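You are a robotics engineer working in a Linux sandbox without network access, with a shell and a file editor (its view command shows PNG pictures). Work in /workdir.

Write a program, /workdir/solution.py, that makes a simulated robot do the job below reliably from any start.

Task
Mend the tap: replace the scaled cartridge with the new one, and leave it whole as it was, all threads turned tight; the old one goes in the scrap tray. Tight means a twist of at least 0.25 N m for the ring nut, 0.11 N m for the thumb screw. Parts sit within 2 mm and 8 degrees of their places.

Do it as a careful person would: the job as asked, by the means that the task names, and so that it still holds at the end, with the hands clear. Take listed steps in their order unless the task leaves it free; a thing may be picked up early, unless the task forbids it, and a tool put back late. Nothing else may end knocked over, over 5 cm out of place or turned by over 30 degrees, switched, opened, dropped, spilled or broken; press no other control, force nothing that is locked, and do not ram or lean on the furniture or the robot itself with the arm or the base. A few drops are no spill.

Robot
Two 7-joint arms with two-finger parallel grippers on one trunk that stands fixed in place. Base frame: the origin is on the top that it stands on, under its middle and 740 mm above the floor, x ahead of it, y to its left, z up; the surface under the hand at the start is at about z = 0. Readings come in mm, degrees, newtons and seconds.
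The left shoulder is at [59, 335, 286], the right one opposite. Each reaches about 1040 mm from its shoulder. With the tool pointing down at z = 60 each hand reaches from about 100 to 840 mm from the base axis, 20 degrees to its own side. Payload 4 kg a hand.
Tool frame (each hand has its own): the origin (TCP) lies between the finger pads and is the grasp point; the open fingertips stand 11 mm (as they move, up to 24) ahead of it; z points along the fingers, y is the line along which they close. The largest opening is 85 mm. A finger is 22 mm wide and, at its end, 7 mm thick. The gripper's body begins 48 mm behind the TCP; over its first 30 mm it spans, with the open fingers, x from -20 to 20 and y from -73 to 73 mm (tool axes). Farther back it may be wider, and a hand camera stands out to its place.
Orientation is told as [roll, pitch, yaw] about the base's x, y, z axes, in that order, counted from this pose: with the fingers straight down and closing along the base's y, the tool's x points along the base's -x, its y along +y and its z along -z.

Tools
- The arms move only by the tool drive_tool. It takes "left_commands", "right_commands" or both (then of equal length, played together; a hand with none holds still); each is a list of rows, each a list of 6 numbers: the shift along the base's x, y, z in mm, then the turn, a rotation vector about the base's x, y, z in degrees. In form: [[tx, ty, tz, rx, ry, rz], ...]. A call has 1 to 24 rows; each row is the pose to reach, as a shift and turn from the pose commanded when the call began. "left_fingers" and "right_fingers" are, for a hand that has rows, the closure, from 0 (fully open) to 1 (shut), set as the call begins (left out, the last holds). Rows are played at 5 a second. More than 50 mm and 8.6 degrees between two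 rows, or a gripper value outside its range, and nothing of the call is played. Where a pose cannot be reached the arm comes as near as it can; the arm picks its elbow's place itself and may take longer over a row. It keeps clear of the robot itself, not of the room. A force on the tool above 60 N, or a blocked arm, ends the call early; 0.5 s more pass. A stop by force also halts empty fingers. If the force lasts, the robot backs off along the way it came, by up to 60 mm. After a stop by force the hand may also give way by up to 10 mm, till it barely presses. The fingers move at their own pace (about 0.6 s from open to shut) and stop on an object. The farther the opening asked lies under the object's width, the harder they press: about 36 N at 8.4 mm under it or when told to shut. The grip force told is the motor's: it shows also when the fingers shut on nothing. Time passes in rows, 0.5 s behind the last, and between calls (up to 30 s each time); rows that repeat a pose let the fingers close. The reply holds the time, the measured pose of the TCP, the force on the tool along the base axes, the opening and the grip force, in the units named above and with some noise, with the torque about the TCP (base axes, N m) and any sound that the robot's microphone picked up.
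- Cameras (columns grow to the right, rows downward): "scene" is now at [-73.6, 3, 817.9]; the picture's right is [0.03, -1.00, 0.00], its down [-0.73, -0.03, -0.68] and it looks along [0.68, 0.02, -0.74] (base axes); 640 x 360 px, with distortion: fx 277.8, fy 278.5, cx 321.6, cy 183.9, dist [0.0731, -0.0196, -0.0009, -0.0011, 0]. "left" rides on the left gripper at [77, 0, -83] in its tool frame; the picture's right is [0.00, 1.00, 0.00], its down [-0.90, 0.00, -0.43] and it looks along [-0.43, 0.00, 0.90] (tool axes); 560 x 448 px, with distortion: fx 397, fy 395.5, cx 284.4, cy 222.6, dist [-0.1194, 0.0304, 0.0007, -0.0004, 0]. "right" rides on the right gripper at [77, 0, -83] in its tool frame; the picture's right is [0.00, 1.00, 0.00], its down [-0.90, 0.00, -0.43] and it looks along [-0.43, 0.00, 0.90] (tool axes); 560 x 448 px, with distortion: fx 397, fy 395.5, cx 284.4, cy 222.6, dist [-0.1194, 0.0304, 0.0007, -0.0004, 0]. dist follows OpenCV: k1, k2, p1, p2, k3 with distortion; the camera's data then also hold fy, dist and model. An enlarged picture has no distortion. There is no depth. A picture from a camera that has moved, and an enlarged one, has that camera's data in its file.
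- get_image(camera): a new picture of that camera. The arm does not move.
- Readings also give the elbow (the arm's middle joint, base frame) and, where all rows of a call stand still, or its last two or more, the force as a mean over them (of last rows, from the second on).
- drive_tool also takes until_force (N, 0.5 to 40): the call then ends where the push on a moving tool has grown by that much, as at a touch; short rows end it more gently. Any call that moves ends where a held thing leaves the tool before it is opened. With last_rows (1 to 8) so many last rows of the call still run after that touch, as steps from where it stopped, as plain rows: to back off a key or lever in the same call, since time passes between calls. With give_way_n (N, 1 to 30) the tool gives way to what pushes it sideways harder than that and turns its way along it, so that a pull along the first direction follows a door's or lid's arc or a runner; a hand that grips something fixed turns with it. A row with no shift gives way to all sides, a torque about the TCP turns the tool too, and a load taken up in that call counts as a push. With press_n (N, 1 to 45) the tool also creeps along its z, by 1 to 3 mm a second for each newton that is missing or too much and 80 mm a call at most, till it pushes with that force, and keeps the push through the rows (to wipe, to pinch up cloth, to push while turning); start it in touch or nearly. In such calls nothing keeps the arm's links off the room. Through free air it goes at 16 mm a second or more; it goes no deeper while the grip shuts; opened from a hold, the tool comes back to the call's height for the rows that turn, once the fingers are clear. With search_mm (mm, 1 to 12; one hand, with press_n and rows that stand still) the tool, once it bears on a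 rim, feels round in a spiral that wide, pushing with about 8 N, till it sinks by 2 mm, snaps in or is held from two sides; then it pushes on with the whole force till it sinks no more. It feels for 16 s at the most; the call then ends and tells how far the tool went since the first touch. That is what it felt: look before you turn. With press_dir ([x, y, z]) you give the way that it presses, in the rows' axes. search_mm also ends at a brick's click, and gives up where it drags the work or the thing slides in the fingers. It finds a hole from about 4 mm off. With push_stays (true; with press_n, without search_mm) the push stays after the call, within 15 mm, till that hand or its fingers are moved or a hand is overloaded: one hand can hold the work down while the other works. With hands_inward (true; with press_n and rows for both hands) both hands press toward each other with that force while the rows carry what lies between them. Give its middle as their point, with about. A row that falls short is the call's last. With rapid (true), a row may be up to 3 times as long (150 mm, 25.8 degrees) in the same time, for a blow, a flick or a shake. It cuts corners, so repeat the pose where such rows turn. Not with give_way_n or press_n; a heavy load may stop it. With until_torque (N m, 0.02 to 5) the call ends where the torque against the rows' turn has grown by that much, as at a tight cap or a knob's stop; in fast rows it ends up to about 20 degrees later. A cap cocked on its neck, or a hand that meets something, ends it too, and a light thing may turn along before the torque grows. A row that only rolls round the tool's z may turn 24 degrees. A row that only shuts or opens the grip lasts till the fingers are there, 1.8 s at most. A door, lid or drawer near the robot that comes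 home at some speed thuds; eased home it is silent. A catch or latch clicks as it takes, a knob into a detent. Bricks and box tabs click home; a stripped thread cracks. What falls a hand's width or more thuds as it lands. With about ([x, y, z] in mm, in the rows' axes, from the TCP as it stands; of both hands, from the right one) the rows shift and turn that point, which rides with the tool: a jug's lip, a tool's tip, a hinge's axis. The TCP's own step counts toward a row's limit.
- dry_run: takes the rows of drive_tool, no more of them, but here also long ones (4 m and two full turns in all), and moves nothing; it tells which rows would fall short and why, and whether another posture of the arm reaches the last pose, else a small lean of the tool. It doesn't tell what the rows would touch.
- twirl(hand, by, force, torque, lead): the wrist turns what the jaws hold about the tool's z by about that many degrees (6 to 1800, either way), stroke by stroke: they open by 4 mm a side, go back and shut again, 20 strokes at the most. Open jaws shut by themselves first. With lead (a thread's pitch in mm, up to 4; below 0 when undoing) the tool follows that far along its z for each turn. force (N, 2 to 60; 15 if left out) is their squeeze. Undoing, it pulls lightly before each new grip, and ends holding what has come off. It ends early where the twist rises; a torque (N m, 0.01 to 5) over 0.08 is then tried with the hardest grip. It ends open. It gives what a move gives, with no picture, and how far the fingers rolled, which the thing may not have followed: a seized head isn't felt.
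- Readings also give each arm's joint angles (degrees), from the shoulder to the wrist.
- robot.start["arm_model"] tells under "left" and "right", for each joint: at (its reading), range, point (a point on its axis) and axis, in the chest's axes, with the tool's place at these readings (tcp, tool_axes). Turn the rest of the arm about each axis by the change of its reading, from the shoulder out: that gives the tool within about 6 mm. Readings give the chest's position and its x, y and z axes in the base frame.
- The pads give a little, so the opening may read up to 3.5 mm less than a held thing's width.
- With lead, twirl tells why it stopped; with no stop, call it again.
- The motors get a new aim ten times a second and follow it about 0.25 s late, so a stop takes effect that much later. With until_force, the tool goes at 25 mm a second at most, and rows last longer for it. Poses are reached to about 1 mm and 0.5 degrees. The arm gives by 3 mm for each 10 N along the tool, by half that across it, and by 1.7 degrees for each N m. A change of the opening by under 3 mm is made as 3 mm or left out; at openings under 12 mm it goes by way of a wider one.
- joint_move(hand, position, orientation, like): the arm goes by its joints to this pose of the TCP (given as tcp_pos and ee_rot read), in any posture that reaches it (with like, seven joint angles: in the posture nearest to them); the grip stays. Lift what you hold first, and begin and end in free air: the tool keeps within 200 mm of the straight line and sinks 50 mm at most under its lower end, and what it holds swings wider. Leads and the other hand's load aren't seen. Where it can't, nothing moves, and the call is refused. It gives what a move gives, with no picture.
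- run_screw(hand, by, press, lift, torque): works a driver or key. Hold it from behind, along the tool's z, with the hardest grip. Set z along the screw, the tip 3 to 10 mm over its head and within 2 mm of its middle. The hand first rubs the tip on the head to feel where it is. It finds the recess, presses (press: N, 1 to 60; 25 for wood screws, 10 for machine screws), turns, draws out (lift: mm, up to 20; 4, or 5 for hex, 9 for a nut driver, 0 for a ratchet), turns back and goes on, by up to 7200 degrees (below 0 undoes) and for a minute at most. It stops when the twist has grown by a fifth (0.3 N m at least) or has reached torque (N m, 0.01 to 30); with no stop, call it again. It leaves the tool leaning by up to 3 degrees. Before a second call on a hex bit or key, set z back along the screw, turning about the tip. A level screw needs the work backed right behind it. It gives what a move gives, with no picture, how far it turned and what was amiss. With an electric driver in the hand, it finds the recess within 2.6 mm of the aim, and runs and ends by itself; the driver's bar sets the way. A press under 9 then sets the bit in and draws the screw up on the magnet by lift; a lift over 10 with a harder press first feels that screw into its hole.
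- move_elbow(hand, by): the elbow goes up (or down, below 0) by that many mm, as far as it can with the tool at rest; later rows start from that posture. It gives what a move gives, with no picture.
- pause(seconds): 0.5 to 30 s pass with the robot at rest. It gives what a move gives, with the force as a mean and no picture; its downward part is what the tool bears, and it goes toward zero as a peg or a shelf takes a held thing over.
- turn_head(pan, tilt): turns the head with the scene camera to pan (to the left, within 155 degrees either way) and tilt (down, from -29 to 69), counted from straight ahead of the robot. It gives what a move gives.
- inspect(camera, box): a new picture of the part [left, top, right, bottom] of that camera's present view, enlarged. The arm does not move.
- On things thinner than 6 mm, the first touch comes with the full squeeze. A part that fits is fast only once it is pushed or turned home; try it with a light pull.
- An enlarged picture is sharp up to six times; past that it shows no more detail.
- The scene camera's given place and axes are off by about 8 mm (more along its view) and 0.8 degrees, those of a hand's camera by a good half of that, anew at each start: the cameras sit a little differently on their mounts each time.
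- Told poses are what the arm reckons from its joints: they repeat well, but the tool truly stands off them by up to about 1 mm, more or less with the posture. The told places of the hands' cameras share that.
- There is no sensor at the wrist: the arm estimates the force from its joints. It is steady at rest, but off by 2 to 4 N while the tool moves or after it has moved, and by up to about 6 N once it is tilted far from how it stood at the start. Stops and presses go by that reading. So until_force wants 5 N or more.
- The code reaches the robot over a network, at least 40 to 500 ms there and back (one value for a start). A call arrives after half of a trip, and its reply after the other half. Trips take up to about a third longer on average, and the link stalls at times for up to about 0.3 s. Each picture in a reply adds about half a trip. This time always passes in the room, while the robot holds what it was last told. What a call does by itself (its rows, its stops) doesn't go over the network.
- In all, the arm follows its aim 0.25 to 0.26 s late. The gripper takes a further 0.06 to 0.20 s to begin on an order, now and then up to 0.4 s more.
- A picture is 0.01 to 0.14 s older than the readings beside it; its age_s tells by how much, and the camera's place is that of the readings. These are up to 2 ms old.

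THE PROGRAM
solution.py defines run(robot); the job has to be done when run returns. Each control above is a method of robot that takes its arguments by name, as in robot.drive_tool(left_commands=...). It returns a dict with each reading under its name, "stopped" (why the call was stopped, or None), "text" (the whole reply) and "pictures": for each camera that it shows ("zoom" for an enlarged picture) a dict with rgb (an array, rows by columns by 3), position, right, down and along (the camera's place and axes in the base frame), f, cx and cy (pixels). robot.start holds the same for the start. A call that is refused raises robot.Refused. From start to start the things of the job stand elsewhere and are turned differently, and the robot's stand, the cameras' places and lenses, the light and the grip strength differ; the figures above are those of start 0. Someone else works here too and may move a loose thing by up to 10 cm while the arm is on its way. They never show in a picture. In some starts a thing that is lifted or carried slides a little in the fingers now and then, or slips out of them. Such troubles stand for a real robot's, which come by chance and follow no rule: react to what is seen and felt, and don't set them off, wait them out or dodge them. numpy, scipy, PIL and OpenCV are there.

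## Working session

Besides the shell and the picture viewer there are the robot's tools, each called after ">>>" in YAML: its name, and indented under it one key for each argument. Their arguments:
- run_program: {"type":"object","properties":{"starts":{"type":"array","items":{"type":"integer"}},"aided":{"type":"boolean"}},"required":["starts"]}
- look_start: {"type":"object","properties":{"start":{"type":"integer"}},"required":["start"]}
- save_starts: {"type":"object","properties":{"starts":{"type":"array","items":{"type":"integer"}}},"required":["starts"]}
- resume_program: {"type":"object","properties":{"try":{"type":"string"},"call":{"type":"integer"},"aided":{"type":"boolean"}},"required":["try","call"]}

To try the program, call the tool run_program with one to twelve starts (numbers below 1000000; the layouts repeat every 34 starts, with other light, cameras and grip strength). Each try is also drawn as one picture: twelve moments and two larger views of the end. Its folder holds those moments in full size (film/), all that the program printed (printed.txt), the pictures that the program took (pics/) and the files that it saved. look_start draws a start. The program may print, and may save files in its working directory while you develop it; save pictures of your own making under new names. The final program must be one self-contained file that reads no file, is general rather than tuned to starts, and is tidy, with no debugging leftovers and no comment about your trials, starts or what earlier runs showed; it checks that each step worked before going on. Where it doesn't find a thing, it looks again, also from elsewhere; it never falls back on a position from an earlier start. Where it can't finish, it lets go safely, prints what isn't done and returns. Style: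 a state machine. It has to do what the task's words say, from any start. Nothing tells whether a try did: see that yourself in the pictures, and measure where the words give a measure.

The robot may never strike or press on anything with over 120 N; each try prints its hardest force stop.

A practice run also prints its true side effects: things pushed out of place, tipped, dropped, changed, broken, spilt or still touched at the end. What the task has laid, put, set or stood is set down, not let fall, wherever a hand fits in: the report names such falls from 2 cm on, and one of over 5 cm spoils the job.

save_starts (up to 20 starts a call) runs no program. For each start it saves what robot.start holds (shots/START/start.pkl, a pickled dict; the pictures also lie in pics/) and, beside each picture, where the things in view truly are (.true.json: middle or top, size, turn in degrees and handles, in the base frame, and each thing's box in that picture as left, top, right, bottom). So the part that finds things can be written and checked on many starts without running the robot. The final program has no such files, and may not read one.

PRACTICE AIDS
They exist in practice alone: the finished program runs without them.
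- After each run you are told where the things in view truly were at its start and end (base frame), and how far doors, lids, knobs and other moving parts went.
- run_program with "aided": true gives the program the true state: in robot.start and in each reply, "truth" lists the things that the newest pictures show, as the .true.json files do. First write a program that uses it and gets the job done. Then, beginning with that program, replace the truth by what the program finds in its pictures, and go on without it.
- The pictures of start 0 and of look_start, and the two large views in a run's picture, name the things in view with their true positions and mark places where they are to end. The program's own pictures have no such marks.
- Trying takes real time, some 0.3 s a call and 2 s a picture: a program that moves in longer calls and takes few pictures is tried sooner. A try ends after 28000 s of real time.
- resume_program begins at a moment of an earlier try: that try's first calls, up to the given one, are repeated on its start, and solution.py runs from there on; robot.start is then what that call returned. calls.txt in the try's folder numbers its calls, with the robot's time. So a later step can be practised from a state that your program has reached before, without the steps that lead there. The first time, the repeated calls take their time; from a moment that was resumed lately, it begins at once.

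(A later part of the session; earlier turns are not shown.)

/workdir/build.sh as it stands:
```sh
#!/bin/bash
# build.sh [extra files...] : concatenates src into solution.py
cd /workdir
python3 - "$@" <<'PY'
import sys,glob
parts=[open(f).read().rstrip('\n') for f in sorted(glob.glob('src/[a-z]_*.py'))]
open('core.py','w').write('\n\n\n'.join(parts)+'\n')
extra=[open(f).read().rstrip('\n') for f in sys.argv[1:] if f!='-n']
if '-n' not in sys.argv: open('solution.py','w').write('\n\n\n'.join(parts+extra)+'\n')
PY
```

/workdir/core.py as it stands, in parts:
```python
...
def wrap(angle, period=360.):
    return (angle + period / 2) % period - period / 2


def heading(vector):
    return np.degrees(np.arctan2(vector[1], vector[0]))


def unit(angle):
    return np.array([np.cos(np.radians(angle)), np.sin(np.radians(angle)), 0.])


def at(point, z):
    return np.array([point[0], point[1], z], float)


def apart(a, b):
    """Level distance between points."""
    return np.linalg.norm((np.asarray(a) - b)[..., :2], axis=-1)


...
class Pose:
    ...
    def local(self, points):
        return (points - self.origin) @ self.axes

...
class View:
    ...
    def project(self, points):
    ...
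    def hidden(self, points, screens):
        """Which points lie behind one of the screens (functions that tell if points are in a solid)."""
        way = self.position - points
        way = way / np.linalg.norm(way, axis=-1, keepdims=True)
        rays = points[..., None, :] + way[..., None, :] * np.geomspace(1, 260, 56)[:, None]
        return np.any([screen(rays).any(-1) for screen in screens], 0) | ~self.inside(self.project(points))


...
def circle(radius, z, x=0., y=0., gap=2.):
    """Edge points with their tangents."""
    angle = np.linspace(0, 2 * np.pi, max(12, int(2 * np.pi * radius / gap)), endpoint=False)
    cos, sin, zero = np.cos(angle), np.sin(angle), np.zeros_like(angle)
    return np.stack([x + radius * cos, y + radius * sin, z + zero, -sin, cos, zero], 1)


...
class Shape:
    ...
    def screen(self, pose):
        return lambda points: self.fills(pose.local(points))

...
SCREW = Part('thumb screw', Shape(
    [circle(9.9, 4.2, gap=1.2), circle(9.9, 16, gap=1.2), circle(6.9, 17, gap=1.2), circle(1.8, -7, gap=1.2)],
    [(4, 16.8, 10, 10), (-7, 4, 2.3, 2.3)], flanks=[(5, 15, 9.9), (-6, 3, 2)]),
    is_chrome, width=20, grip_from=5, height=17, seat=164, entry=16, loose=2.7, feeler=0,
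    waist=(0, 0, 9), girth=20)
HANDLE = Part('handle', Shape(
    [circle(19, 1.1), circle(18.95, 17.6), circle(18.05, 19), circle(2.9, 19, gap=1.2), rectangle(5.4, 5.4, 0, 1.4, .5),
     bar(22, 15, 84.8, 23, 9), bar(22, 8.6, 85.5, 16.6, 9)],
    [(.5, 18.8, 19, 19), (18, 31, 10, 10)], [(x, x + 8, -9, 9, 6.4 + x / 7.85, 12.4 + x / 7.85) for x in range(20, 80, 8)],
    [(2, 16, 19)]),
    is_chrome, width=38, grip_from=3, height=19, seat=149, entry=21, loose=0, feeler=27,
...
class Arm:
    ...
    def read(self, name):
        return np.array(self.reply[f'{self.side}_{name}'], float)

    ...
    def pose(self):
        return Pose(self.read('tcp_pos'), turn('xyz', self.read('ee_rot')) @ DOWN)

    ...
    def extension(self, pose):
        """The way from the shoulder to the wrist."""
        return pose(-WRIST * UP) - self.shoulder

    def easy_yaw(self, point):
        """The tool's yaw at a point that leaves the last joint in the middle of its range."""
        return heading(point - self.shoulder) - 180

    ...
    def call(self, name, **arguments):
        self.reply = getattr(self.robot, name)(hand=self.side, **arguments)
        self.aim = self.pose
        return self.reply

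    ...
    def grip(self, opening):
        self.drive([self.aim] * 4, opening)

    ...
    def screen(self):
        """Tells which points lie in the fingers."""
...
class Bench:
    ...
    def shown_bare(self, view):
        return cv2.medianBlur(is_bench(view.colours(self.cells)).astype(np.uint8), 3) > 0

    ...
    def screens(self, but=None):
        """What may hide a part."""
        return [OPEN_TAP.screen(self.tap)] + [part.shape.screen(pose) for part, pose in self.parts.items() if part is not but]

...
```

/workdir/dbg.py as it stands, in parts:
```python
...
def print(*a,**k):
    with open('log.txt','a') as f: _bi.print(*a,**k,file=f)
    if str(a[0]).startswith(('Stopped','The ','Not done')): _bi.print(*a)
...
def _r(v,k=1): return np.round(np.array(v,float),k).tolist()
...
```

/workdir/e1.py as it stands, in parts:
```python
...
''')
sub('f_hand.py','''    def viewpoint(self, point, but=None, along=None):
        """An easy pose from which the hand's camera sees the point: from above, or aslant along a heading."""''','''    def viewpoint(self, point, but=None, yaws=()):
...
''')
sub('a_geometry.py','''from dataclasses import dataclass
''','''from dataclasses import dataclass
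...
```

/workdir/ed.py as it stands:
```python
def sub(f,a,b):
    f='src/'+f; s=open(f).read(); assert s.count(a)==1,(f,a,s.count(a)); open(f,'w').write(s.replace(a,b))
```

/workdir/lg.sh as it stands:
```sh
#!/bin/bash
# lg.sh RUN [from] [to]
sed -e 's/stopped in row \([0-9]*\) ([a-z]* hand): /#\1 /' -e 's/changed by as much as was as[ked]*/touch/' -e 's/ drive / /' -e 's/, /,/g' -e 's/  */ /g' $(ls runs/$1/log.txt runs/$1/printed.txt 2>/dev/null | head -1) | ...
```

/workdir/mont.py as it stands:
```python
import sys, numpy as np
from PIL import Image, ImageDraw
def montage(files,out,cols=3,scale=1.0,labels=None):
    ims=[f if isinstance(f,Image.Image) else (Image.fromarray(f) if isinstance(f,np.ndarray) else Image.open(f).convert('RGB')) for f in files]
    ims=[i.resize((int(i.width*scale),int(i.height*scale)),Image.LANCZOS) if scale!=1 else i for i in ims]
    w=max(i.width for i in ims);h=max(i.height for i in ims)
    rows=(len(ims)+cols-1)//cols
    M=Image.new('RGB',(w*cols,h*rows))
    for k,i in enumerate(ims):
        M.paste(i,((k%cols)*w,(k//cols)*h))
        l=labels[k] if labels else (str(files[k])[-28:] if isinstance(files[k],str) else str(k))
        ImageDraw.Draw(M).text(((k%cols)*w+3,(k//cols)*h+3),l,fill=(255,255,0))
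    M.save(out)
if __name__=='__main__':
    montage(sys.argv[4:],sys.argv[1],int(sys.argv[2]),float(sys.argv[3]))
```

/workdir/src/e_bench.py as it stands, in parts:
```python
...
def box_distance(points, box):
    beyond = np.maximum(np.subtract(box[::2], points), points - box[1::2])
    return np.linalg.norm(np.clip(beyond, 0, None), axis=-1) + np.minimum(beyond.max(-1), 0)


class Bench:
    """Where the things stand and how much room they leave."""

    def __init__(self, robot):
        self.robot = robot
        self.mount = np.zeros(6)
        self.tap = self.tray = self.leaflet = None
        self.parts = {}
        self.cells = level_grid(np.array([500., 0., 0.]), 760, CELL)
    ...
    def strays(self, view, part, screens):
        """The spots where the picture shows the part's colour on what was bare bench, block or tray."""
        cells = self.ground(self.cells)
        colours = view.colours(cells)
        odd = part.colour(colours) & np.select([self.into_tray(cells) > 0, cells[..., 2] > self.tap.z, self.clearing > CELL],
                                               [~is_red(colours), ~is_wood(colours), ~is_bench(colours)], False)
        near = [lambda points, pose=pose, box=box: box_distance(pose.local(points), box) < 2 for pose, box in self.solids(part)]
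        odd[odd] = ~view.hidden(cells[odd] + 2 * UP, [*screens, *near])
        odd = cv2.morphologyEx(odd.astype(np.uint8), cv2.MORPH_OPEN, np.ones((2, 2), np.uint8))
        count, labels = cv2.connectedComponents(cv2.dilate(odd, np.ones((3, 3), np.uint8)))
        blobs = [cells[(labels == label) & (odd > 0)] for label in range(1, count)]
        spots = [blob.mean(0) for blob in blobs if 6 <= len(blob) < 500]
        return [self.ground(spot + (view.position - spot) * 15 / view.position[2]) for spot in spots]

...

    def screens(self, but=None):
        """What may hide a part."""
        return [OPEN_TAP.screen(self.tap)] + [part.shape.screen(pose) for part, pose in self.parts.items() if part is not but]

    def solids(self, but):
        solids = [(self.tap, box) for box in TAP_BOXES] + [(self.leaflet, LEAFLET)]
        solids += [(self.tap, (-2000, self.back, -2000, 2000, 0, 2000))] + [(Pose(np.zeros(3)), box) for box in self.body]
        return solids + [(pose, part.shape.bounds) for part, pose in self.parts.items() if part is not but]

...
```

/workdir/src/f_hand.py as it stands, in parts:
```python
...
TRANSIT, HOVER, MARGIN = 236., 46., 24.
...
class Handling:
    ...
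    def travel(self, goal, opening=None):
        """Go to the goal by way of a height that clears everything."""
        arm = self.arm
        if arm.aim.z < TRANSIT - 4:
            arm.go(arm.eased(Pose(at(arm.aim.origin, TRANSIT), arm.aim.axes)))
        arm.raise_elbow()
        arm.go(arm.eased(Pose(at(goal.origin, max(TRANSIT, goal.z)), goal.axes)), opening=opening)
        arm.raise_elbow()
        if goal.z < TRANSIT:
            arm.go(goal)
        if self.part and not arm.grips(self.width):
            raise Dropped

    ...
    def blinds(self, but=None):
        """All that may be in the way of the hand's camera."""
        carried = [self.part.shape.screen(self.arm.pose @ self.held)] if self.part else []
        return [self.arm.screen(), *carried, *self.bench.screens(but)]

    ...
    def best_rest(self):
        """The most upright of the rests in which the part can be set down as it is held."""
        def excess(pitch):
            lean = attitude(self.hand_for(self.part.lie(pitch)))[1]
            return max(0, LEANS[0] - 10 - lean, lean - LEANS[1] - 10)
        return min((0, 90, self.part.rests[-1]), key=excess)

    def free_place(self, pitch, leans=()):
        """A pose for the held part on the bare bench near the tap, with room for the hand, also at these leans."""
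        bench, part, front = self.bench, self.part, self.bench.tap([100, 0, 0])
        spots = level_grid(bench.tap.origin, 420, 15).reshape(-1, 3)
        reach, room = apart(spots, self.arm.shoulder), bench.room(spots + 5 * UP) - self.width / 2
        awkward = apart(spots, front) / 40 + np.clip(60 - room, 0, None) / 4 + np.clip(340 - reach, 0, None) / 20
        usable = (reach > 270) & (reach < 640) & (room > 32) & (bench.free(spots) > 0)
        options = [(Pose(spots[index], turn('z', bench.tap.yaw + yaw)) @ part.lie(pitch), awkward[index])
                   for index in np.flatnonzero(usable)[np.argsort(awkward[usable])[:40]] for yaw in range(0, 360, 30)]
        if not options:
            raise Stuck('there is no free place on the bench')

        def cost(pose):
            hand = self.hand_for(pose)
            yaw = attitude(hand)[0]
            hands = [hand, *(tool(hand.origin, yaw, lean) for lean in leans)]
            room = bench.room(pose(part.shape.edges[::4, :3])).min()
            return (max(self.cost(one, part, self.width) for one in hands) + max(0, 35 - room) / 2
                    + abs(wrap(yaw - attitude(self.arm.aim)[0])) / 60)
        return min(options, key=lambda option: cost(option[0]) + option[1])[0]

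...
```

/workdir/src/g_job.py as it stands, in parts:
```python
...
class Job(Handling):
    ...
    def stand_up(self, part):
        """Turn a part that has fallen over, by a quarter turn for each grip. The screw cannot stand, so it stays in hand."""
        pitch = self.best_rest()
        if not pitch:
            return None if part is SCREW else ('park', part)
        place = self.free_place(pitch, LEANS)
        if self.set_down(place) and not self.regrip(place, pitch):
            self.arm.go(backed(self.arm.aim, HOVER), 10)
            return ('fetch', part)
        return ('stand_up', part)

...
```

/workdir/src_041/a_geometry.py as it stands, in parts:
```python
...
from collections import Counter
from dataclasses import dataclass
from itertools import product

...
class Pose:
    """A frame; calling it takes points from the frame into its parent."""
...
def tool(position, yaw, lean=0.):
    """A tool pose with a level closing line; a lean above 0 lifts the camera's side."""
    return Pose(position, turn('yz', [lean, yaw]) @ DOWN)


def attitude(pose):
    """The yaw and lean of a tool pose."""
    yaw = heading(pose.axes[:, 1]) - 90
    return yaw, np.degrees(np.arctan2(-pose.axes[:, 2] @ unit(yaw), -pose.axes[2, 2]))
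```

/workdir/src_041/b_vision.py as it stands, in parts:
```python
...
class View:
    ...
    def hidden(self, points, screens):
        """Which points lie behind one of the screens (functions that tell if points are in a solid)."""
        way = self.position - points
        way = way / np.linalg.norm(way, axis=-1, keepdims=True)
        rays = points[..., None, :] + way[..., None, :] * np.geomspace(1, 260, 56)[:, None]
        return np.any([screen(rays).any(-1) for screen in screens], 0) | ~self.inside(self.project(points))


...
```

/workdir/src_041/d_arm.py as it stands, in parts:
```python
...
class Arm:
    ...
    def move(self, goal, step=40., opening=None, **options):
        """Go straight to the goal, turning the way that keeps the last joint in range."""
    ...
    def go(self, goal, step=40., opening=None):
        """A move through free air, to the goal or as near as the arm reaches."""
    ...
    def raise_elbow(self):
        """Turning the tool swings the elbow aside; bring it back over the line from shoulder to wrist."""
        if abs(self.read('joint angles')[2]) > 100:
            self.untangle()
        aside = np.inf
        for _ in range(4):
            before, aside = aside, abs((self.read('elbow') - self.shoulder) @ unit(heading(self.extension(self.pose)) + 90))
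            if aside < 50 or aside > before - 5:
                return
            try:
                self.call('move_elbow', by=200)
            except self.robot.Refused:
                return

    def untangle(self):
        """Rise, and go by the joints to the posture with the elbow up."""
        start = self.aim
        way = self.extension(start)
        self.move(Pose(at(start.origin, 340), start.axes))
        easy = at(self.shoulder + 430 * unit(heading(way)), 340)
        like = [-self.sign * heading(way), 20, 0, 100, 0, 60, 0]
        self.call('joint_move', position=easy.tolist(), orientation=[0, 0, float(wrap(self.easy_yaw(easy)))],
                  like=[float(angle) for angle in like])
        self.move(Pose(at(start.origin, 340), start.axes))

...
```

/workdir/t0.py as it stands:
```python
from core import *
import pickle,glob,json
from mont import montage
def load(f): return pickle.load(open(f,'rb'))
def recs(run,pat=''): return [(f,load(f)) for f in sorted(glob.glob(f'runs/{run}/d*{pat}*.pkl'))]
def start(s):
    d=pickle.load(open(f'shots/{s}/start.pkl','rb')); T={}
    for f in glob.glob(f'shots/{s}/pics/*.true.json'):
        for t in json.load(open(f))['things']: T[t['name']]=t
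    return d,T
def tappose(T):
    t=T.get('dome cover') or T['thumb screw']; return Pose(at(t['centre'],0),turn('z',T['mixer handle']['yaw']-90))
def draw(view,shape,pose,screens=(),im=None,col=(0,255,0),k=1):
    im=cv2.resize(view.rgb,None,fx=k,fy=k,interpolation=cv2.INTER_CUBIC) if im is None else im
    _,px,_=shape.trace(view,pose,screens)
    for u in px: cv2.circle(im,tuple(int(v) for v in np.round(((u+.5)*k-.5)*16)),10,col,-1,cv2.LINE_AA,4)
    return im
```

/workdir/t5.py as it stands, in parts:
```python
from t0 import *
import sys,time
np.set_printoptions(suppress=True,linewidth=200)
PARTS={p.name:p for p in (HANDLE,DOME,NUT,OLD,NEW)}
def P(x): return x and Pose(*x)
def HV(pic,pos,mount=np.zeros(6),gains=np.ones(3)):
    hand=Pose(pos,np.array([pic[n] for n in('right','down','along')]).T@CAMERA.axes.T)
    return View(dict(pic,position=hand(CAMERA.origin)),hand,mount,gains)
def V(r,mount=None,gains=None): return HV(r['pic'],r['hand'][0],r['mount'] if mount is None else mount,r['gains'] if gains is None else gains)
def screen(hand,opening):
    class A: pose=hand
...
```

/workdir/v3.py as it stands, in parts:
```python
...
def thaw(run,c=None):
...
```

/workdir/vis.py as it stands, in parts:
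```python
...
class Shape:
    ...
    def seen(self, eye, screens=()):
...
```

```bash
cd /workdir && ./lg.sh 046_start19 "fetch the handle" | grep -v "identify.*None\|strays\|locate\|#.*touch" | head -75 | cut -c1-165
```

```text
== fetch the handle c317 t672 j[27.0,54.0,-21.0,40.0,17.0,88.0,50.0]
 identify [525.0,-135.0,-1.0] [524.0,-135.3,-0.7] y-93.0 t0.0 [0.6,0.56] true [525.2,-135.5,13.0] y-2.0 t0
 identify [524.0,-135.0,-1.0] [524.1,-135.7,-0.7] y-91.5 t0.0 [0.7,0.5] true [525.2,-135.5,13.0] y-2.0 t0
 sight [524.7,-135.3,-0.7] y-90.3 t0.0 [0.73] true [525.2,-135.5,13.0] y-2.0 t0
 sight [524.7,-135.2,-0.7] y-90.8 t0.0 [0.83] true [525.2,-135.5,13.0] y-2.0 t0
 close True 38.0 37.8 [-90.0,0.1] ([-0.55,0.0,26.0],[179.2,0.1,-180.0])
== put on the handle c332 t701 j[15.0,42.0,-11.0,93.0,10.0,46.0,59.0]
 held [-0.28,-0.01,25.36] [179.5,0.1,-180.0] => [600.7,30.4,209.8] y-90.7 t0.0 [0.83,0.83] true [601.2,30.5,223.0] y-2.0 t0
stopped 
 held [-0.32,-0.02,25.45] [179.8,-0.1,-179.9] => [600.6,30.4,148.6] y-90.3 t0.0 [0.76,0.76] true [600.2,30.5,162.0] y-2.0 t0
== tighten the thumb screw c339 t714 j[29.0,55.0,-12.0,45.0,10.0,81.0,52.0]
 [722] 8 p[599.7,30.7,191.9] r[0.1,-0.1,-90.1] F[2.9,0.1,0.8] w0.0 
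 feel thumb screw (8,) -12.3
== fetch the thumb screw c344 t723 j[30.0,53.0,-13.0,41.0,10.0,87.0,52.0]
 identify [541.0,-12.0,35.0] [537.1,-17.1,52.0] y-173.8 t178.8 [0.0,0.01,0.66] true [537.0,-17.0,48.0] y-95.0 t180
 identify [537.0,-17.0,35.0] [535.6,-17.5,52.0] y179.9 t178.9 [0.04,0.07,0.6] true [537.0,-17.0,48.0] y-95.0 t180
 sight [536.8,-16.6,52.3] y-120.0 t179.1 [0.7] true [537.0,-17.0,48.0] y-95.0 t180
 sight [538.0,-15.0,52.5] y-120.0 t179.9 [0.64] true [537.0,-17.0,48.0] y-95.0 t180
 close True 20.1 38.3 [59.9,-32.9] ([-7.6,0.01,16.94],[-0.1,32.9,-0.0])
== stand up the thumb screw c362 t755 j[15.0,35.0,-7.0,115.0,-76.0,17.0,-68.0]
 held [-8.02,0.17,17.59] [-0.1,33.0,-0.1] => [562.6,-160.8,48.2] y-143.8 t89.9 [0.64,0.64] true [566.0,-163.0,51.0] y60.0 t90
 sight [561.8,-162.6,9.9] y-29.6 t90.3 [0.77] true [565.0,-165.0,10.0] y60.0 t90
 close True 19.8 37.7 [-209.7,-32.4] ([-5.97,-0.01,24.69],[-179.7,57.9,-180.0])
== stand up the thumb screw c376 t780 j[-9.0,77.0,-49.0,49.0,24.0,90.0,-54.0]
== tighten the thumb screw c376 t780 j[-9.0,77.0,-49.0,49.0,24.0,90.0,-54.0]
== put on the thumb screw c376 t780 j[-9.0,77.0,-49.0,49.0,24.0,90.0,-54.0]
 held [-5.53,-0.0,25.44] [-179.7,58.5,179.9] => [601.3,30.4,217.7] y-150.2 t0.0 [0.7,0.71] true [602.0,31.0,221.0] y-162.0 t1
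 [814] 8 p[579.0,21.3,188.7] r[2.4,59.9,-151.6] F[2.4,-4.2,6.5] w19.8 
== put on the thumb screw c386 t816 j[45.0,33.0,12.0,122.0,-3.0,-32.0,-6.0]
 held [-4.64,0.02,26.87] [-179.8,51.2,180.0] => [600.7,30.7,214.3] y-150.0 t6.8 [0.76,0.8] true [601.0,30.0,218.0] y-161.0 t8
 [840] 8 p[580.6,18.9,190.3] r[-0.3,53.5,-150.9] F[6.4,2.0,6.1] w19.8 
== put on the thumb screw c394 t842 j[46.0,30.0,12.0,116.0,-5.0,-15.0,-3.0]
 held [-6.03,0.14,29.24] [-179.8,49.5,-180.0] => [599.8,28.3,209.7] y-150.7 t1.8 [0.71,0.74] true [601.0,29.0,217.0] y-162.0 t18
 [861] 8 p[581.6,16.4,190.7] r[-2.3,50.7,-149.4] F[3.6,-1.2,0.3] w19.8 #6 it sank and bears again,or i 
 [862] p[581.2,16.3,190.3] r[-2.2,51.4,-149.5] F[3.3,-0.5,-0.9] w24.3 #1 passed its limit at 124 N (th heard: thud
stops s 
== tighten the thumb screw c402 t862 j[35.0,30.0,2.0,117.0,2.0,-19.0,-4.0]
 [874] 8 p[599.4,30.6,187.5] r[0.2,0.2,-89.9] F[3.0,1.1,0.8] w0.0 
 feel thumb screw (8,) -16.7
== fetch the handle c410 t875 j[27.0,55.0,-22.0,39.0,18.0,88.0,49.0]
 identify [497.0,-31.0,-1.0] [498.1,-61.4,23.2] y90.9 t159.4 [0.34,0.39,0.46,0.46,0.41,0.42,0.4,0.52,0.49,0.49,0.44,0.4] true [498.5,-61.5,32.0] y160.0 t23
 identify [500.0,-59.0,-1.0] [502.9,-55.6,6.3] y70.9 t23.8 [0.37,0.37,0.4,0.45,0.46,0.63,0.64,0.47,0.49,0.53,0.52,0.57] true [498.5,-61.5,32.0] y160.0 t23
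 sight [503.1,-55.6,6.5] y71.5 t21.8 [0.68] true [498.5,-61.5,32.0] y160.0 t23
 sight [503.2,-55.6,6.8] y71.8 t21.5 [0.82] true [498.5,-61.5,32.0] y160.0 t23
 close True 38.4 37.6 [-110.4,16.4] ([1.32,0.0,27.25],[2.1,-4.7,180.0])
== put on the handle c429 t954 j[10.0,38.0,-19.0,106.0,-0.0,26.0,46.0]
 held [2.69,-0.02,26.48] [1.9,-5.9,179.3] => [600.7,28.9,210.0] y-90.5 t1.6 [0.66,0.65] true [601.0,30.5,223.0] y0.0 t4
 held [1.59,0.12,26.53] [2.2,-4.6,178.8] => [599.6,30.8,149.1] y-90.2 t1.8 [0.78,0.78] true [599.4,30.5,161.0] y1.0 t2
== tighten the thumb screw c439 t973 j[38.0,51.0,18.0,53.0,-19.0,75.0,-115.0]
 [988] 8 p[600.0,30.9,191.3] r[0.2,0.0,-90.1] F[1.9,0.6,3.2] w0.0 
 feel thumb screw (8,) -12.9
== fetch the thumb screw c448 t989 j[30.0,53.0,-10.0,40.0,8.0,87.0,53.0]
 identify [717.0,175.0,-1.0] [722.6,167.5,9.1] y-31.6 t89.9 [0.09,0.52] true [718.0,169.0,10.0] y59.0 t90
 identify [715.0,172.0,-1.0] [722.3,167.1,9.1] y-30.5 t89.8 [0.16,0.52] true [718.0,169.0,10.0] y59.0 t90
 [1018] 5 p[648.2,182.3,25.8] r[0.0,20.2,-150.0] F[2.9,-1.5,3.4] w0.0 
== fetch the thumb screw c467 t1020 j[46.0,62.0,7.0,52.0,-3.0,47.0,-12.0]
 identify [717.0,174.0,-1.0] [722.0,166.4,9.1] y-35.2 t89.8 [0.12,0.46] true [718.0,168.0,10.0] y56.0 t90
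 identify [715.0,171.0,-1.0] [722.2,166.3,9.2] y-33.7 t89.6 [0.21,0.51] true [718.0,168.0,10.0] y56.0 t90
Stopped: the thumb screw lies out of reach.
Not done: tighten the thumb screw; check
END {'new cartridge': '[600.0,31.0,129.0] y1.0 t0','mixer handle': '[599.4,30.5,160.0] y1.0 t4','ring nut': '[600.0,30.0,128.0] y164.0 t0','dome cover': '[600.0,30.0
```

```bash
cd /workdir && python3 - <<'E'
from t0 import *
last=None
for f,r in recs('046_start19')[:60]:
    t=r['truth'].get('thumb screw'); h=r['truth'].get('mixer handle')
    if t and t['centre']!=last: print(f[-8:],r['state'],t['centre'],t['tilt'],h and (h['centre'],h['tilt'])); last=t['centre']
E
./lg.sh 046_start19 "unscrew the thumb" "take off the dome" | cut -c1-170; grep -n "INJECT\|heard" runs/046_start19/log.txt | cut -c1-200 | head -8
```

```text
d001.pkl calibrate [600.0, 30.0, 169.0] 0 ([600.0, -3.0, 162.0], 0)
d013.pkl park the handle [524.0, -136.0, 231.0] 4 ([524.0, -169.0, 221.0], 4)
d014.pkl park the handle [525.0, -135.0, 59.0] 4 ([525.0, -169.0, 50.0], 4)
d015.pkl park the handle [525.0, -135.0, 20.0] 0 ([524.0, -169.0, 13.0], 0)
d053.pkl put on the handle [601.0, 31.0, 230.0] 0 ([600.0, -3.0, 223.0], 0)
d054.pkl put on the handle [537.0, -17.0, 48.0] 180 ([599.0, -3.0, 162.0], 0)
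d060.pkl stand up the thumb screw [566.0, -163.0, 223.0] 90 ([600.0, -3.0, 160.0], 4)
== unscrew the thumb screw c28 t43 j[33.0,53.0,-2.0,41.0,2.0,87.0,56.0]
== take off the handle c56 t141 j[19.0,61.0,-53.0,42.0,44.0,90.0,51.0]
 close True 38.0 37.9 [-90.1,0.2] ([-0.28,0.0,25.2],[-179.9,0.2,180.0])
== park the handle c64 t155 j[33.0,53.0,-2.0,42.0,2.0,85.0,55.0]
 held [0.12,0.01,25.01] [-178.2,-3.7,-179.9] => [525.0,-134.2,39.2] y-88.3 t3.7 [0.73,0.79] true [525.0,-135.5,50.0] y0.0 t4
 [166] p[524.6,-133.9,24.8] r[0.1,-3.6,-91.6] F[0.4,-0.5,1.7] w38.0 #11 touch 
 sight [524.6,-135.2,-0.7] y-90.4 t0.0 [0.75] true [525.2,-135.5,13.0] y-2.0 t0
22:      [184] drive  p[593.7, 26.9, 171.1] r[-0.2, 24.8, -150.0] F[1.5, -2.9, 0.0] w50.5  heard: pop 
94:    INJECT dome cover [600.1, 30.2, 167.2] y-90.0 t1.0
103:    INJECT dome cover [599.1, 29.7, 167.3] y-89.8 t0.0
114:      [667] drive 22 p[601.8, 31.3, 169.4] r[0.3, 0.5, -90.1] F[0.9, -4.0, 23.3] w22.4  heard: snap 
128:      [710] drive  p[600.6, 30.8, 174.0] r[0.1, -0.1, -90.1] F[2.3, 0.8, 0.5] w38.0 stopped in row 14 (right hand): changed by as much as was as heard: thud
164:      [862] drive  p[581.2, 16.3, 190.3] r[-2.2, 51.4, -149.5] F[3.3, -0.5, -0.9] w24.3 stopped in row 1 (right hand): passed its limit at 124 N (th heard: thud
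```

```bash
cd /workdir && ./lg.sh 046_start60 "INJECT" | grep -v "identify.*None\|strays\|locate\|#.*touch" | head -60 | cut -c1-165
```

```text
 INJECT handle [259.7,-115.5,107.7] y180.0 t0.1
 [181] p[260.4,-115.6,133.6] r[-0.1,-0.1,179.8] F[-1.4,-0.2,0.0] w85.2 heard: thud 
== recover the handle c70 t181 j[30.0,16.0,-20.0,128.0,8.0,38.0,-56.0]
== fetch the handle c71 t183 j[30.0,16.0,-20.0,128.0,8.0,38.0,-56.0]
 identify [326.0,-112.0,-0.0] [325.6,-112.4,-0.2] y9.4 t0.0 [0.72,0.67] true [359.0,-108.0,9.0] y-84.0 t176
 identify [326.0,-112.0,-0.0] [323.9,-112.4,18.9] y6.3 t176.6 [0.66,0.76] true [359.0,-108.0,9.0] y-84.0 t176
 sight [324.4,-111.7,18.9] y6.1 t177.4 [0.82] true [359.0,-108.0,9.0] y-84.0 t176
 sight [324.6,-111.8,19.9] y6.5 t177.3 [0.7] true [359.0,-108.0,9.0] y-84.0 t176
 close True 20.0 32.9 [-173.8,-1.3] ([-48.22,0.23,5.13],[-0.3,4.1,-0.0])
== stand up the handle c85 t214 j[27.0,32.0,-10.0,115.0,8.0,34.0,-37.0]
 NOT BARE [424.9,-400.3,10.5]
== stand up the handle c89 t222 j[-1.0,11.0,21.0,108.0,-5.0,61.0,-97.0]
 NOT BARE [244.9,4.7,10.5]
== stand up the handle c91 t228 j[42.0,12.0,-14.0,107.0,3.0,61.0,-118.0]
 held [-48.28,-0.09,5.18] [0.2,3.8,0.0] => [484.9,-474.0,59.7] y-90.7 t176.1 [0.78,0.77] true [485.0,-509.0,50.0] y179.0 t175
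 sight [485.7,-474.0,20.1] y-90.4 t176.0 [0.74] true [486.0,-509.0,9.0] y180.0 t176
 close True 20.0 33.2 [89.9,-32.1] ([-45.97,-0.14,37.22],[0.2,36.1,0.0])
== stand up the handle c102 t251 j[-42.0,56.0,-2.0,82.0,-24.0,66.0,-35.0]
 held [-45.66,-0.24,37.36] [0.4,36.6,-0.2] => [469.2,-465.9,58.5] y101.2 t89.3 [0.63,0.62] true [469.0,-479.0,94.0] y180.0 t90
 sight [470.4,-465.7,19.3] y0.1 t90.0 [0.58] true [472.0,-478.0,52.0] y180.0 t90
 close True 20.0 32.8 [89.3,-32.0] ([12.74,0.88,66.24],[178.9,57.9,180.0])
== stand up the handle c114 t276 j[-58.0,53.0,-34.0,89.0,-1.0,61.0,-59.0]
== park the handle c114 t276 j[-58.0,53.0,-34.0,89.0,-1.0,61.0,-59.0]
 NOT BARE [499.9,-475.3,9.3]
== park the handle c125 t295 j[-48.0,52.0,-8.0,58.0,-28.0,104.0,133.0]
 NOT BARE [334.9,-415.3,9.3]
== park the handle c127 t299 j[-86.0,17.0,6.0,139.0,-49.0,74.0,160.0]
 NOT BARE [199.9,-85.3,9.3]
== park the handle c134 t311 j[19.0,43.0,-15.0,86.0,-18.0,102.0,150.0]
 NOT BARE [244.9,94.7,9.3]
== park the handle c137 t315 j[22.0,44.0,-12.0,84.0,-41.0,87.0,133.0]
 NOT BARE [394.9,64.7,9.3]
== park the handle c139 t318 j[9.0,41.0,-6.0,90.0,-51.0,79.0,131.0]
 NOT BARE [484.9,-580.3,9.3]
== park the handle c141 t323 j[-55.0,51.0,17.0,70.0,-54.0,106.0,140.0]
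 NOT BARE [319.9,124.7,9.3]
== park the handle c143 t329 j[10.0,22.0,-19.0,131.0,-95.0,43.0,148.0]
 NOT BARE [184.9,-10.3,9.3]
== park the handle c146 t334 j[10.0,35.0,-16.0,105.0,-36.0,82.0,143.0]
 NOT BARE [439.9,-40.3,9.3]
== park the handle c155 t355 j[86.0,55.0,36.0,67.0,-158.0,-93.0,60.0]
 [358] p[408.1,13.6,236.2] r[-0.8,58.3,120.1] F[0.5,0.3,-0.5] w20.0 OUT OF REACH
 [359] p[408.2,13.6,237.6] r[-0.8,58.2,120.1] F[0.2,0.0,-0.6] w20.0 OUT OF REACH
Stopped: it found no way there; nothing moved.
 [362] p[408.1,13.6,237.6] r[-0.8,58.3,120.1] F[0.3,0.0,-0.7] w20.0 OUT OF REACH
 [363] p[408.1,13.6,237.6] r[-0.8,58.2,120.1] F[0.3,0.1,-0.7] w20.0 OUT OF REACH
The hand could not withdraw: it found no way there; nothing moved
Not done: park the handle; take off the dome cover; park the dome cover; unscrew the ring nut; take off the ring nut; park the ring nut; take off the scaled cartridg
END {'new cartridge': '[274.0,-213.0,36.0] y90.0 t0','mixer handle': '[440.3,-40.7,226.0] y-149.0 t0','dome cover': '[380.0,-250.0,131.0] y-90.0 t0','thumb screw': '
```

```bash
cd /workdir && ./build.sh -n && cat > w12.py <<'E'
from v3 import *
j,_=thaw('046_start60',85); b=j.bench
R=[(f,r) for f,r in recs('046_start60') if r['kind']=='get_image' and r['part']]
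pts=[[424.9,-400.3],[244.9,4.7],None,None,[499.9,-475.3],[334.9,-415.3],[199.9,-85.3],[244.9,94.7]]
R=[x for x in R if x[1]['state']!='park the handle' or int(x[0][-7:-4])>20]
ims=[]
for (f,r),p in zip(R,pts):
    if not p: continue
    v=V(r); h=P(r['hand']); scr=[screen(h,r['width']),HANDLE.shape.screen(h@P(r['held'])),*b.screens()]
    near=apart(b.cells,at(p,0))<35; taken=near&~b.shown_bare(v); c=b.cells[taken]; hid=v.hidden(c,scr)
    im=v.rgb.copy()
    for u,k in zip(v.project(c),hid): cv2.circle(im,tuple(int(x) for x in u),1,(0,0,255) if k else (255,0,0),-1)
    ims.append(cv2.resize(im,(450,360)))
cv2.imwrite('v.png',np.vstack([np.hstack(ims[:3]),np.hstack(ims[3:6])])[...,::-1])
E
python3 w12.py
```

```text
(no output)
```

View /workdir/v.png

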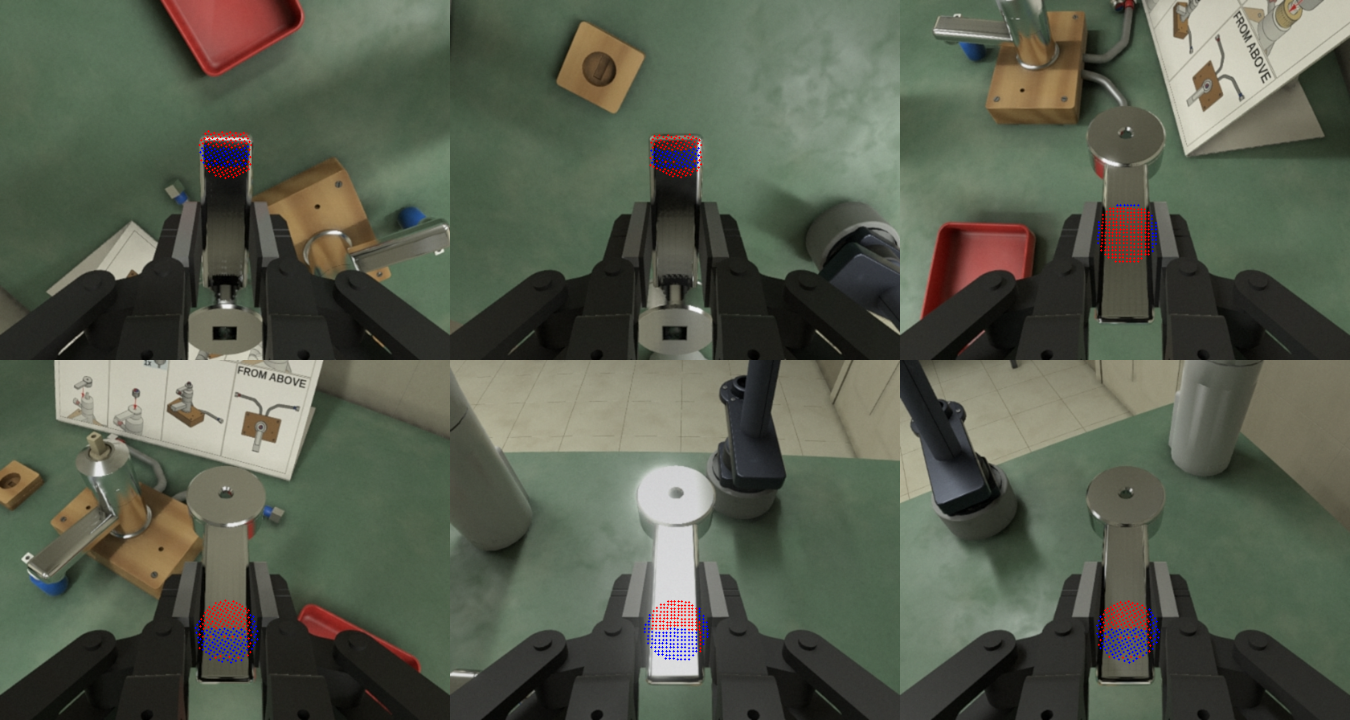

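```bash
cd /workdir && python3 - <<'E'
from ed import sub
sub('b_vision.py',"np.geomspace(1, 260, 56)","np.geomspace(1, 380, 60)")
sub('f_hand.py','''        carried = [self.part.shape.screen(self.arm.pose @ self.held)] if self.part else []
''','''        carried = [surroundings(self.arm.pose @ self.held, self.part.shape.bounds, 8)] if self.part else []
''')
sub('e_bench.py','''class Bench:''','''def surroundings(pose, box, margin):
    """A screen that fills a box and the margin round it."""
    return lambda points: box_distance(pose.local(points), box) < margin


class Bench:''')
sub('e_bench.py','''        near = [lambda points, pose=pose, box=box: box_distance(pose.local(points), box) < 2 for pose, box in self.solids(part)]
''','''        near = [surroundings(pose, box, 2) for pose, box in self.solids(part)]
''')
sub('g_job.py','''        """Turn a part that has fallen over, by a quarter turn for each grip. The screw cannot stand, so it stays in hand."""
        pitch = self.best_rest()
        if not pitch:
            return None if part is SCREW else ('park', part)
''','''        """Turn a part that has fallen over, by a quarter turn for each grip."""
        pitch = self.best_rest()
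        if not pitch:
            return ('park', part)
''')
E
sed -n 150,160p runs/046_start60/calls.txt; ls runs/046_start60/st*.pkl | tail -3
cat > exp.py <<'E'
def EXPERIMENT(j):
    a=j.arm; a.reply=j.robot.pause(seconds=.5); a.aim=a.pose
    way=a.extension(a.aim); h=heading(way); out=[_r(a.read('joint angles'),0),_r(a.pose.origin,0)]
    def tr(name,**k):
        try: a.call('joint_move',**k); out.append((name,'ok',_r(a.read('joint angles'),0))); return True
        except j.robot.Refused as e: out.append((name,str(e)[:60]))
    easy=at(a.shoulder+430*unit(h),340); like=[float(x) for x in(-a.sign*h,20,0,100,0,60,0)]
    ori=[0,0,float(wrap(a.easy_yaw(easy)))]
    if not tr('like',position=easy.tolist(),orientation=ori,like=like):
        far=at(a.shoulder+640*unit(h),400)
        tr('straight',position=far.tolist(),orientation=[0,55.,ori[2]],like=like[:5]+[5.,0.]) or tr('straight any',position=far.tolist(),orientation=[0,55.,ori[2]]) or tr('any',position=easy.tolist(),orientation=ori)
        tr('like2',position=easy.tolist(),orientation=ori,like=like) or (tr('straight2',position=far.tolist(),orientation=[0,55.,ori[2]],like=like[:5]+[5.,0.]) and tr('like3',position=easy.tolist(),orientation=ori,like=like))
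    _bi.print(out)
E
python3 mkres.py 046_start60 155 && ./build.sh dbg.py res.py drops.py exp.py
```

```text
150 347.6 s move_elbow
151 349.1 s move_elbow
152 352.6 s drive_tool
153 353.6 s move_elbow
154 354.6 s move_elbow
155 354.8 s get_image
156 356.8 s move_elbow
157 357.8 s drive_tool
158 358.7 s drive_tool
159 360.6 s move_elbow
160 361.8 s drive_tool
runs/046_start60/st143.pkl
runs/046_start60/st146.pkl
runs/046_start60/st155.pkl
```

>>> resume_program:
  try: "046_start60"
  call: 157
  aided: true

```text
start 60: the program ran to its end; ended at 371 s after 9 calls; force stops 0; side effects: mt lever is still touched; picture: runs/047_start60/film.png
truly, at the start (base frame, mm): new cartridge middle [274.0, -213.0, 36.0], turned 90.0 degrees; mixer handle middle [347.0, -250.0, 162.0], turned -90.0 degrees; dome cover middle [380.0, -250.0, 131.0], turned -90.0 degrees; thumb screw middle [380.0, -250.0, 169.0], turned -90.0 degrees; scrap top [350.0, -540.0, 4.0], turned -90.0 degrees; scrap tray middle [350.0, -540.0, 15.0], turned -90.0 degrees; cartridge holder middle [350.0, -35.0, 9.0], turned -90.0 degrees
truly, at the end (base frame, mm): new cartridge middle [274.0, -213.0, 36.0], turned 90.0 degrees; mixer handle middle [294.0, 297.0, 386.0], turned -20.0 degrees; dome cover middle [380.0, -250.0, 131.0], turned -90.0 degrees; thumb screw middle [476.0, -112.0, 10.0], turned 28.0 degrees; scaled cartridge middle [380.0, -250.0, 129.0], turned -90.0 degrees; scrap top [350.0, -540.0, 4.0], turned -90.0 degrees
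[[86.0, 55.0, 36.0, 67.0, -158.0, -93.0, 60.0], [408.0, 14.0, 236.0], ('like', 'it found no way there; nothing moved'), ('straight', 'it found no way there; nothing moved'), ('straight any', 'ok', [37.0, 18.0, -43.0, 98.0, -131.0, -18.0, 138.0]), ('like2', 'it found no way there; nothing moved'), ('straight2', 'it found no way there; nothing moved')]
detours: []
```

```bash
cd /workdir && sed -i 's/h=heading(way);/h=float(np.clip(heading(way),-30,30));/' exp.py && ./build.sh dbg.py res.py drops.py exp.py
```

```text
(no output)
```

>>> resume_program:
  try: "046_start60"
  call: 157
  aided: true

```text
start 60: the program ran to its end; ended at 371 s after 9 calls; force stops 0; side effects: mt lever is still touched; picture: runs/048_start60/film.png
truly, at the start (base frame, mm): new cartridge middle [274.0, -213.0, 36.0], turned 90.0 degrees; mixer handle middle [347.0, -250.0, 162.0], turned -90.0 degrees; dome cover middle [380.0, -250.0, 131.0], turned -90.0 degrees; thumb screw middle [380.0, -250.0, 169.0], turned -90.0 degrees; scrap top [350.0, -540.0, 4.0], turned -90.0 degrees; scrap tray middle [350.0, -540.0, 15.0], turned -90.0 degrees; cartridge holder middle [350.0, -35.0, 9.0], turned -90.0 degrees
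truly, at the end (base frame, mm): new cartridge middle [274.0, -213.0, 36.0], turned 90.0 degrees; mixer handle middle [639.0, 5.0, 386.0], turned -60.0 degrees; dome cover middle [380.0, -250.0, 131.0], turned -90.0 degrees; thumb screw middle [476.0, -112.0, 10.0], turned 28.0 degrees; scaled cartridge middle [380.0, -250.0, 129.0], turned -90.0 degrees; scrap top [350.0, -540.0, 4.0], turned -90.0 degrees; tap leaflet middle [669.0, -143.0, 133.0], turned -87.0 degrees
[[86.0, 55.0, 36.0, 67.0, -158.0, -93.0, 60.0], [408.0, 14.0, 236.0], ('like', 'it found no way there; nothing moved'), ('straight', 'it found no way there; nothing moved'), ('straight any', 'ok', [-3.0, 18.0, -44.0, 98.0, -129.0, -19.0, 136.0]), ('like2', 'it found no way there; nothing moved'), ('straight2', 'it found no way there; nothing moved')]
detours: []
```

```bash
cd /workdir && python3 - <<'E'
from ed import sub
sub('f_hand.py','''        arm = self.arm
        if arm.aim.z < TRANSIT - 4:
''','''        arm = self.arm
        ends = [(pose.origin, *attitude(pose)) for pose in (arm.aim, goal)]
        if max(abs(lean) for *_, lean in ends) > 45 and apart(arm.extension(arm.aim), arm.extension(goal)) > 150:
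            # Swinging a steeply leaning tool round would turn the wrist over.
            for position, yaw, _ in ends:
                arm.go(tool(at(position, TRANSIT + 50), yaw))
                arm.raise_elbow()
        if arm.aim.z < TRANSIT - 4:
''')
sub('d_arm.py','''        way = self.extension(start)
        self.move(Pose(at(start.origin, 340), start.axes))
        easy = at(self.shoulder + 430 * unit(heading(way)), 340)
        like = [-self.sign * heading(way), 20, 0, 100, 0, 60, 0]
        self.call('joint_move', position=easy.tolist(), orientation=[0, 0, float(wrap(self.easy_yaw(easy)))],
                  like=[float(angle) for angle in like])
''','''        way = float(np.clip(heading(self.extension(start)), -45, 45))
        self.move(Pose(at(start.origin, 340), start.axes))
        easy = at(self.shoulder + 430 * unit(way), 340)
        with suppress(self.robot.Refused):
            self.call('joint_move', position=easy.tolist(), orientation=[0, 0, wrap(way - 180)],
                      like=[-self.sign * way, 20, 0, 100, 0, 60, 0])
''')
sub('d_arm.py','''            try:
                self.call('move_elbow', by=200)
            except self.robot.Refused:
                return
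''','''            with suppress(self.robot.Refused):
                self.call('move_elbow', by=200)
''')
sub('a_geometry.py','''from dataclasses import dataclass
''','''from contextlib import suppress
from dataclasses import dataclass
''')
E
./lg.sh 046_start18 "put on the ring" | grep -v "identify.*None\|strays\|locate\|#.*touch\|sight" | head -42 | cut -c1-165
```

```text
== put on the ring nut c193 t474 j[2.0,44.0,-1.0,88.0,1.0,49.0,-4.0]
 [476] p[585.3,-300.4,236.5] r[0.1,0.2,179.9] F[-0.4,0.8,-1.9] w30.0 #6 the held thing left the tool; heard: thud
stopped 
== recover the ring nut c194 t476 j[2.0,32.0,-1.0,75.0,1.0,72.0,-4.0]
== fetch the ring nut c195 t478 j[2.0,32.0,-1.0,75.0,1.0,72.0,-4.0]
 identify [589.0,-302.0,-0.0] [585.9,-302.6,19.2] y-179.9 t179.4 [0.58,0.25,0.84] true [586.0,-302.0,10.0] y162.0 t180
 close True 43.2 32.7 [-208.9,-32.5] ([-3.68,-0.0,10.14],[-0.0,32.7,-0.0])
== stand up the ring nut c206 t498 j[-6.0,72.0,1.0,34.0,-13.0,104.0,-23.0]
 held [-3.41,0.13,9.66] [-0.0,32.8,-0.0] => [605.7,-310.7,62.1] y163.7 t89.9 [0.81,0.81] true [614.0,-315.0,62.0] y-121.0 t90
 close True 43.6 32.7 [-208.9,-31.8] ([-11.67,-0.0,23.55],[-179.9,57.8,-180.0])
== stand up the ring nut c221 t534 j[2.0,78.0,36.0,30.0,-44.0,109.0,-14.0]
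== park the ring nut c221 t534 j[2.0,78.0,36.0,30.0,-44.0,109.0,-14.0]
 INJECT ring nut [608.4,-312.2,118.6] y149.8 t81.9
 [539] p[626.5,-321.9,135.3] r[0.2,-24.1,150.6] F[-1.0,-0.3,-2.0] w85.2 heard: thud 
== recover the ring nut c223 t539 j[7.0,65.0,41.0,41.0,-41.0,106.0,-11.0]
== fetch the ring nut c224 t541 j[7.0,65.0,41.0,41.0,-41.0,106.0,-11.0]
 identify [745.0,-390.0,-0.0] [745.3,-389.9,-0.1] y0.0 t0.0 [0.92,0.31,0.57] true [745.0,-389.0,10.0] y-63.0 t0
 identify [745.0,-390.0,-0.0] [744.6,-389.9,-0.1] y0.0 t0.0 [0.91,0.16,0.53] true [745.0,-389.0,10.0] y-63.0 t0
 close True 43.6 32.7 [-229.8,0.0] ([0.39,0.0,25.4],[49.8,0.0,180.0])
== put on the ring nut c245 t586 j[0.0,66.0,18.0,40.0,-17.0,76.0,-38.0]
 INJECT ring nut [733.3,-388.8,143.9] y-0.5 t0.4
 [590] p[733.2,-387.8,169.8] r[0.3,0.3,129.7] F[-0.6,-0.5,-1.6] w85.2 heard: thud,thud, 
== recover the ring nut c247 t590 j[0.0,60.0,19.0,35.0,-16.0,87.0,-40.0]
== fetch the ring nut c248 t592 j[0.0,60.0,19.0,35.0,-16.0,87.0,-40.0]
Stopped: the ring nut is nowhere to be seen.
Not done: put on the ring nut; tighten the ring nut; fetch the dome cover; put on the dome cover; push home the dome cover; fetch the handle; put on the handle; tigh
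END {}
```

```bash
cd /workdir && python3 - <<'E'
from ed import sub
sub('e_bench.py','''    def screens(self, but=None):''','''    def inland(self, points):
        """How far the points lie from the edge of the bench, as far as it has been seen."""
        outline = cv2.convexHull(self.cells[self.clearing > 20][:, :2].astype(np.float32))
        return np.array([cv2.pointPolygonTest(outline, (float(x), float(y)), True) for x, y, _ in points])

    def screens(self, but=None):''')
sub('f_hand.py','''        awkward = apart(spots, front) / 40 + np.clip(60 - room, 0, None) / 4 + np.clip(340 - reach, 0, None) / 20
''','''        lacks = np.clip([(60 - room) / 4, (340 - reach) / 20, (170 - bench.inland(spots)) / 20], 0, None)
        awkward = apart(spots, front) / 40 + lacks.sum(0)
''')
E
./build.sh -n; cat > w13.py <<'E'
from v3 import *
ims=[]
for run in ('046_start18','046_start60','046_start41','031_start6'):
    f=sorted(glob.glob(f'runs/{run}/st*.pkl'))[4]; j,st=thaw(run,int(f[-7:-4])); b=j.bench
    d=b.inland(b.cells[::2,::2].reshape(-1,3)).reshape(b.cells[::2,::2].shape[:2])
    im=np.dstack([b.bare[::2,::2]*200,(d>170)*200,(d>0)*120]).astype(np.uint8)
    ims.append(cv2.resize(im[::-1,::-1],None,fx=1.6,fy=1.6,interpolation=0))
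cv2.imwrite('v.png',np.hstack(ims)[...,::-1])
E
python3 w13.py
```

```text
(no output)
```

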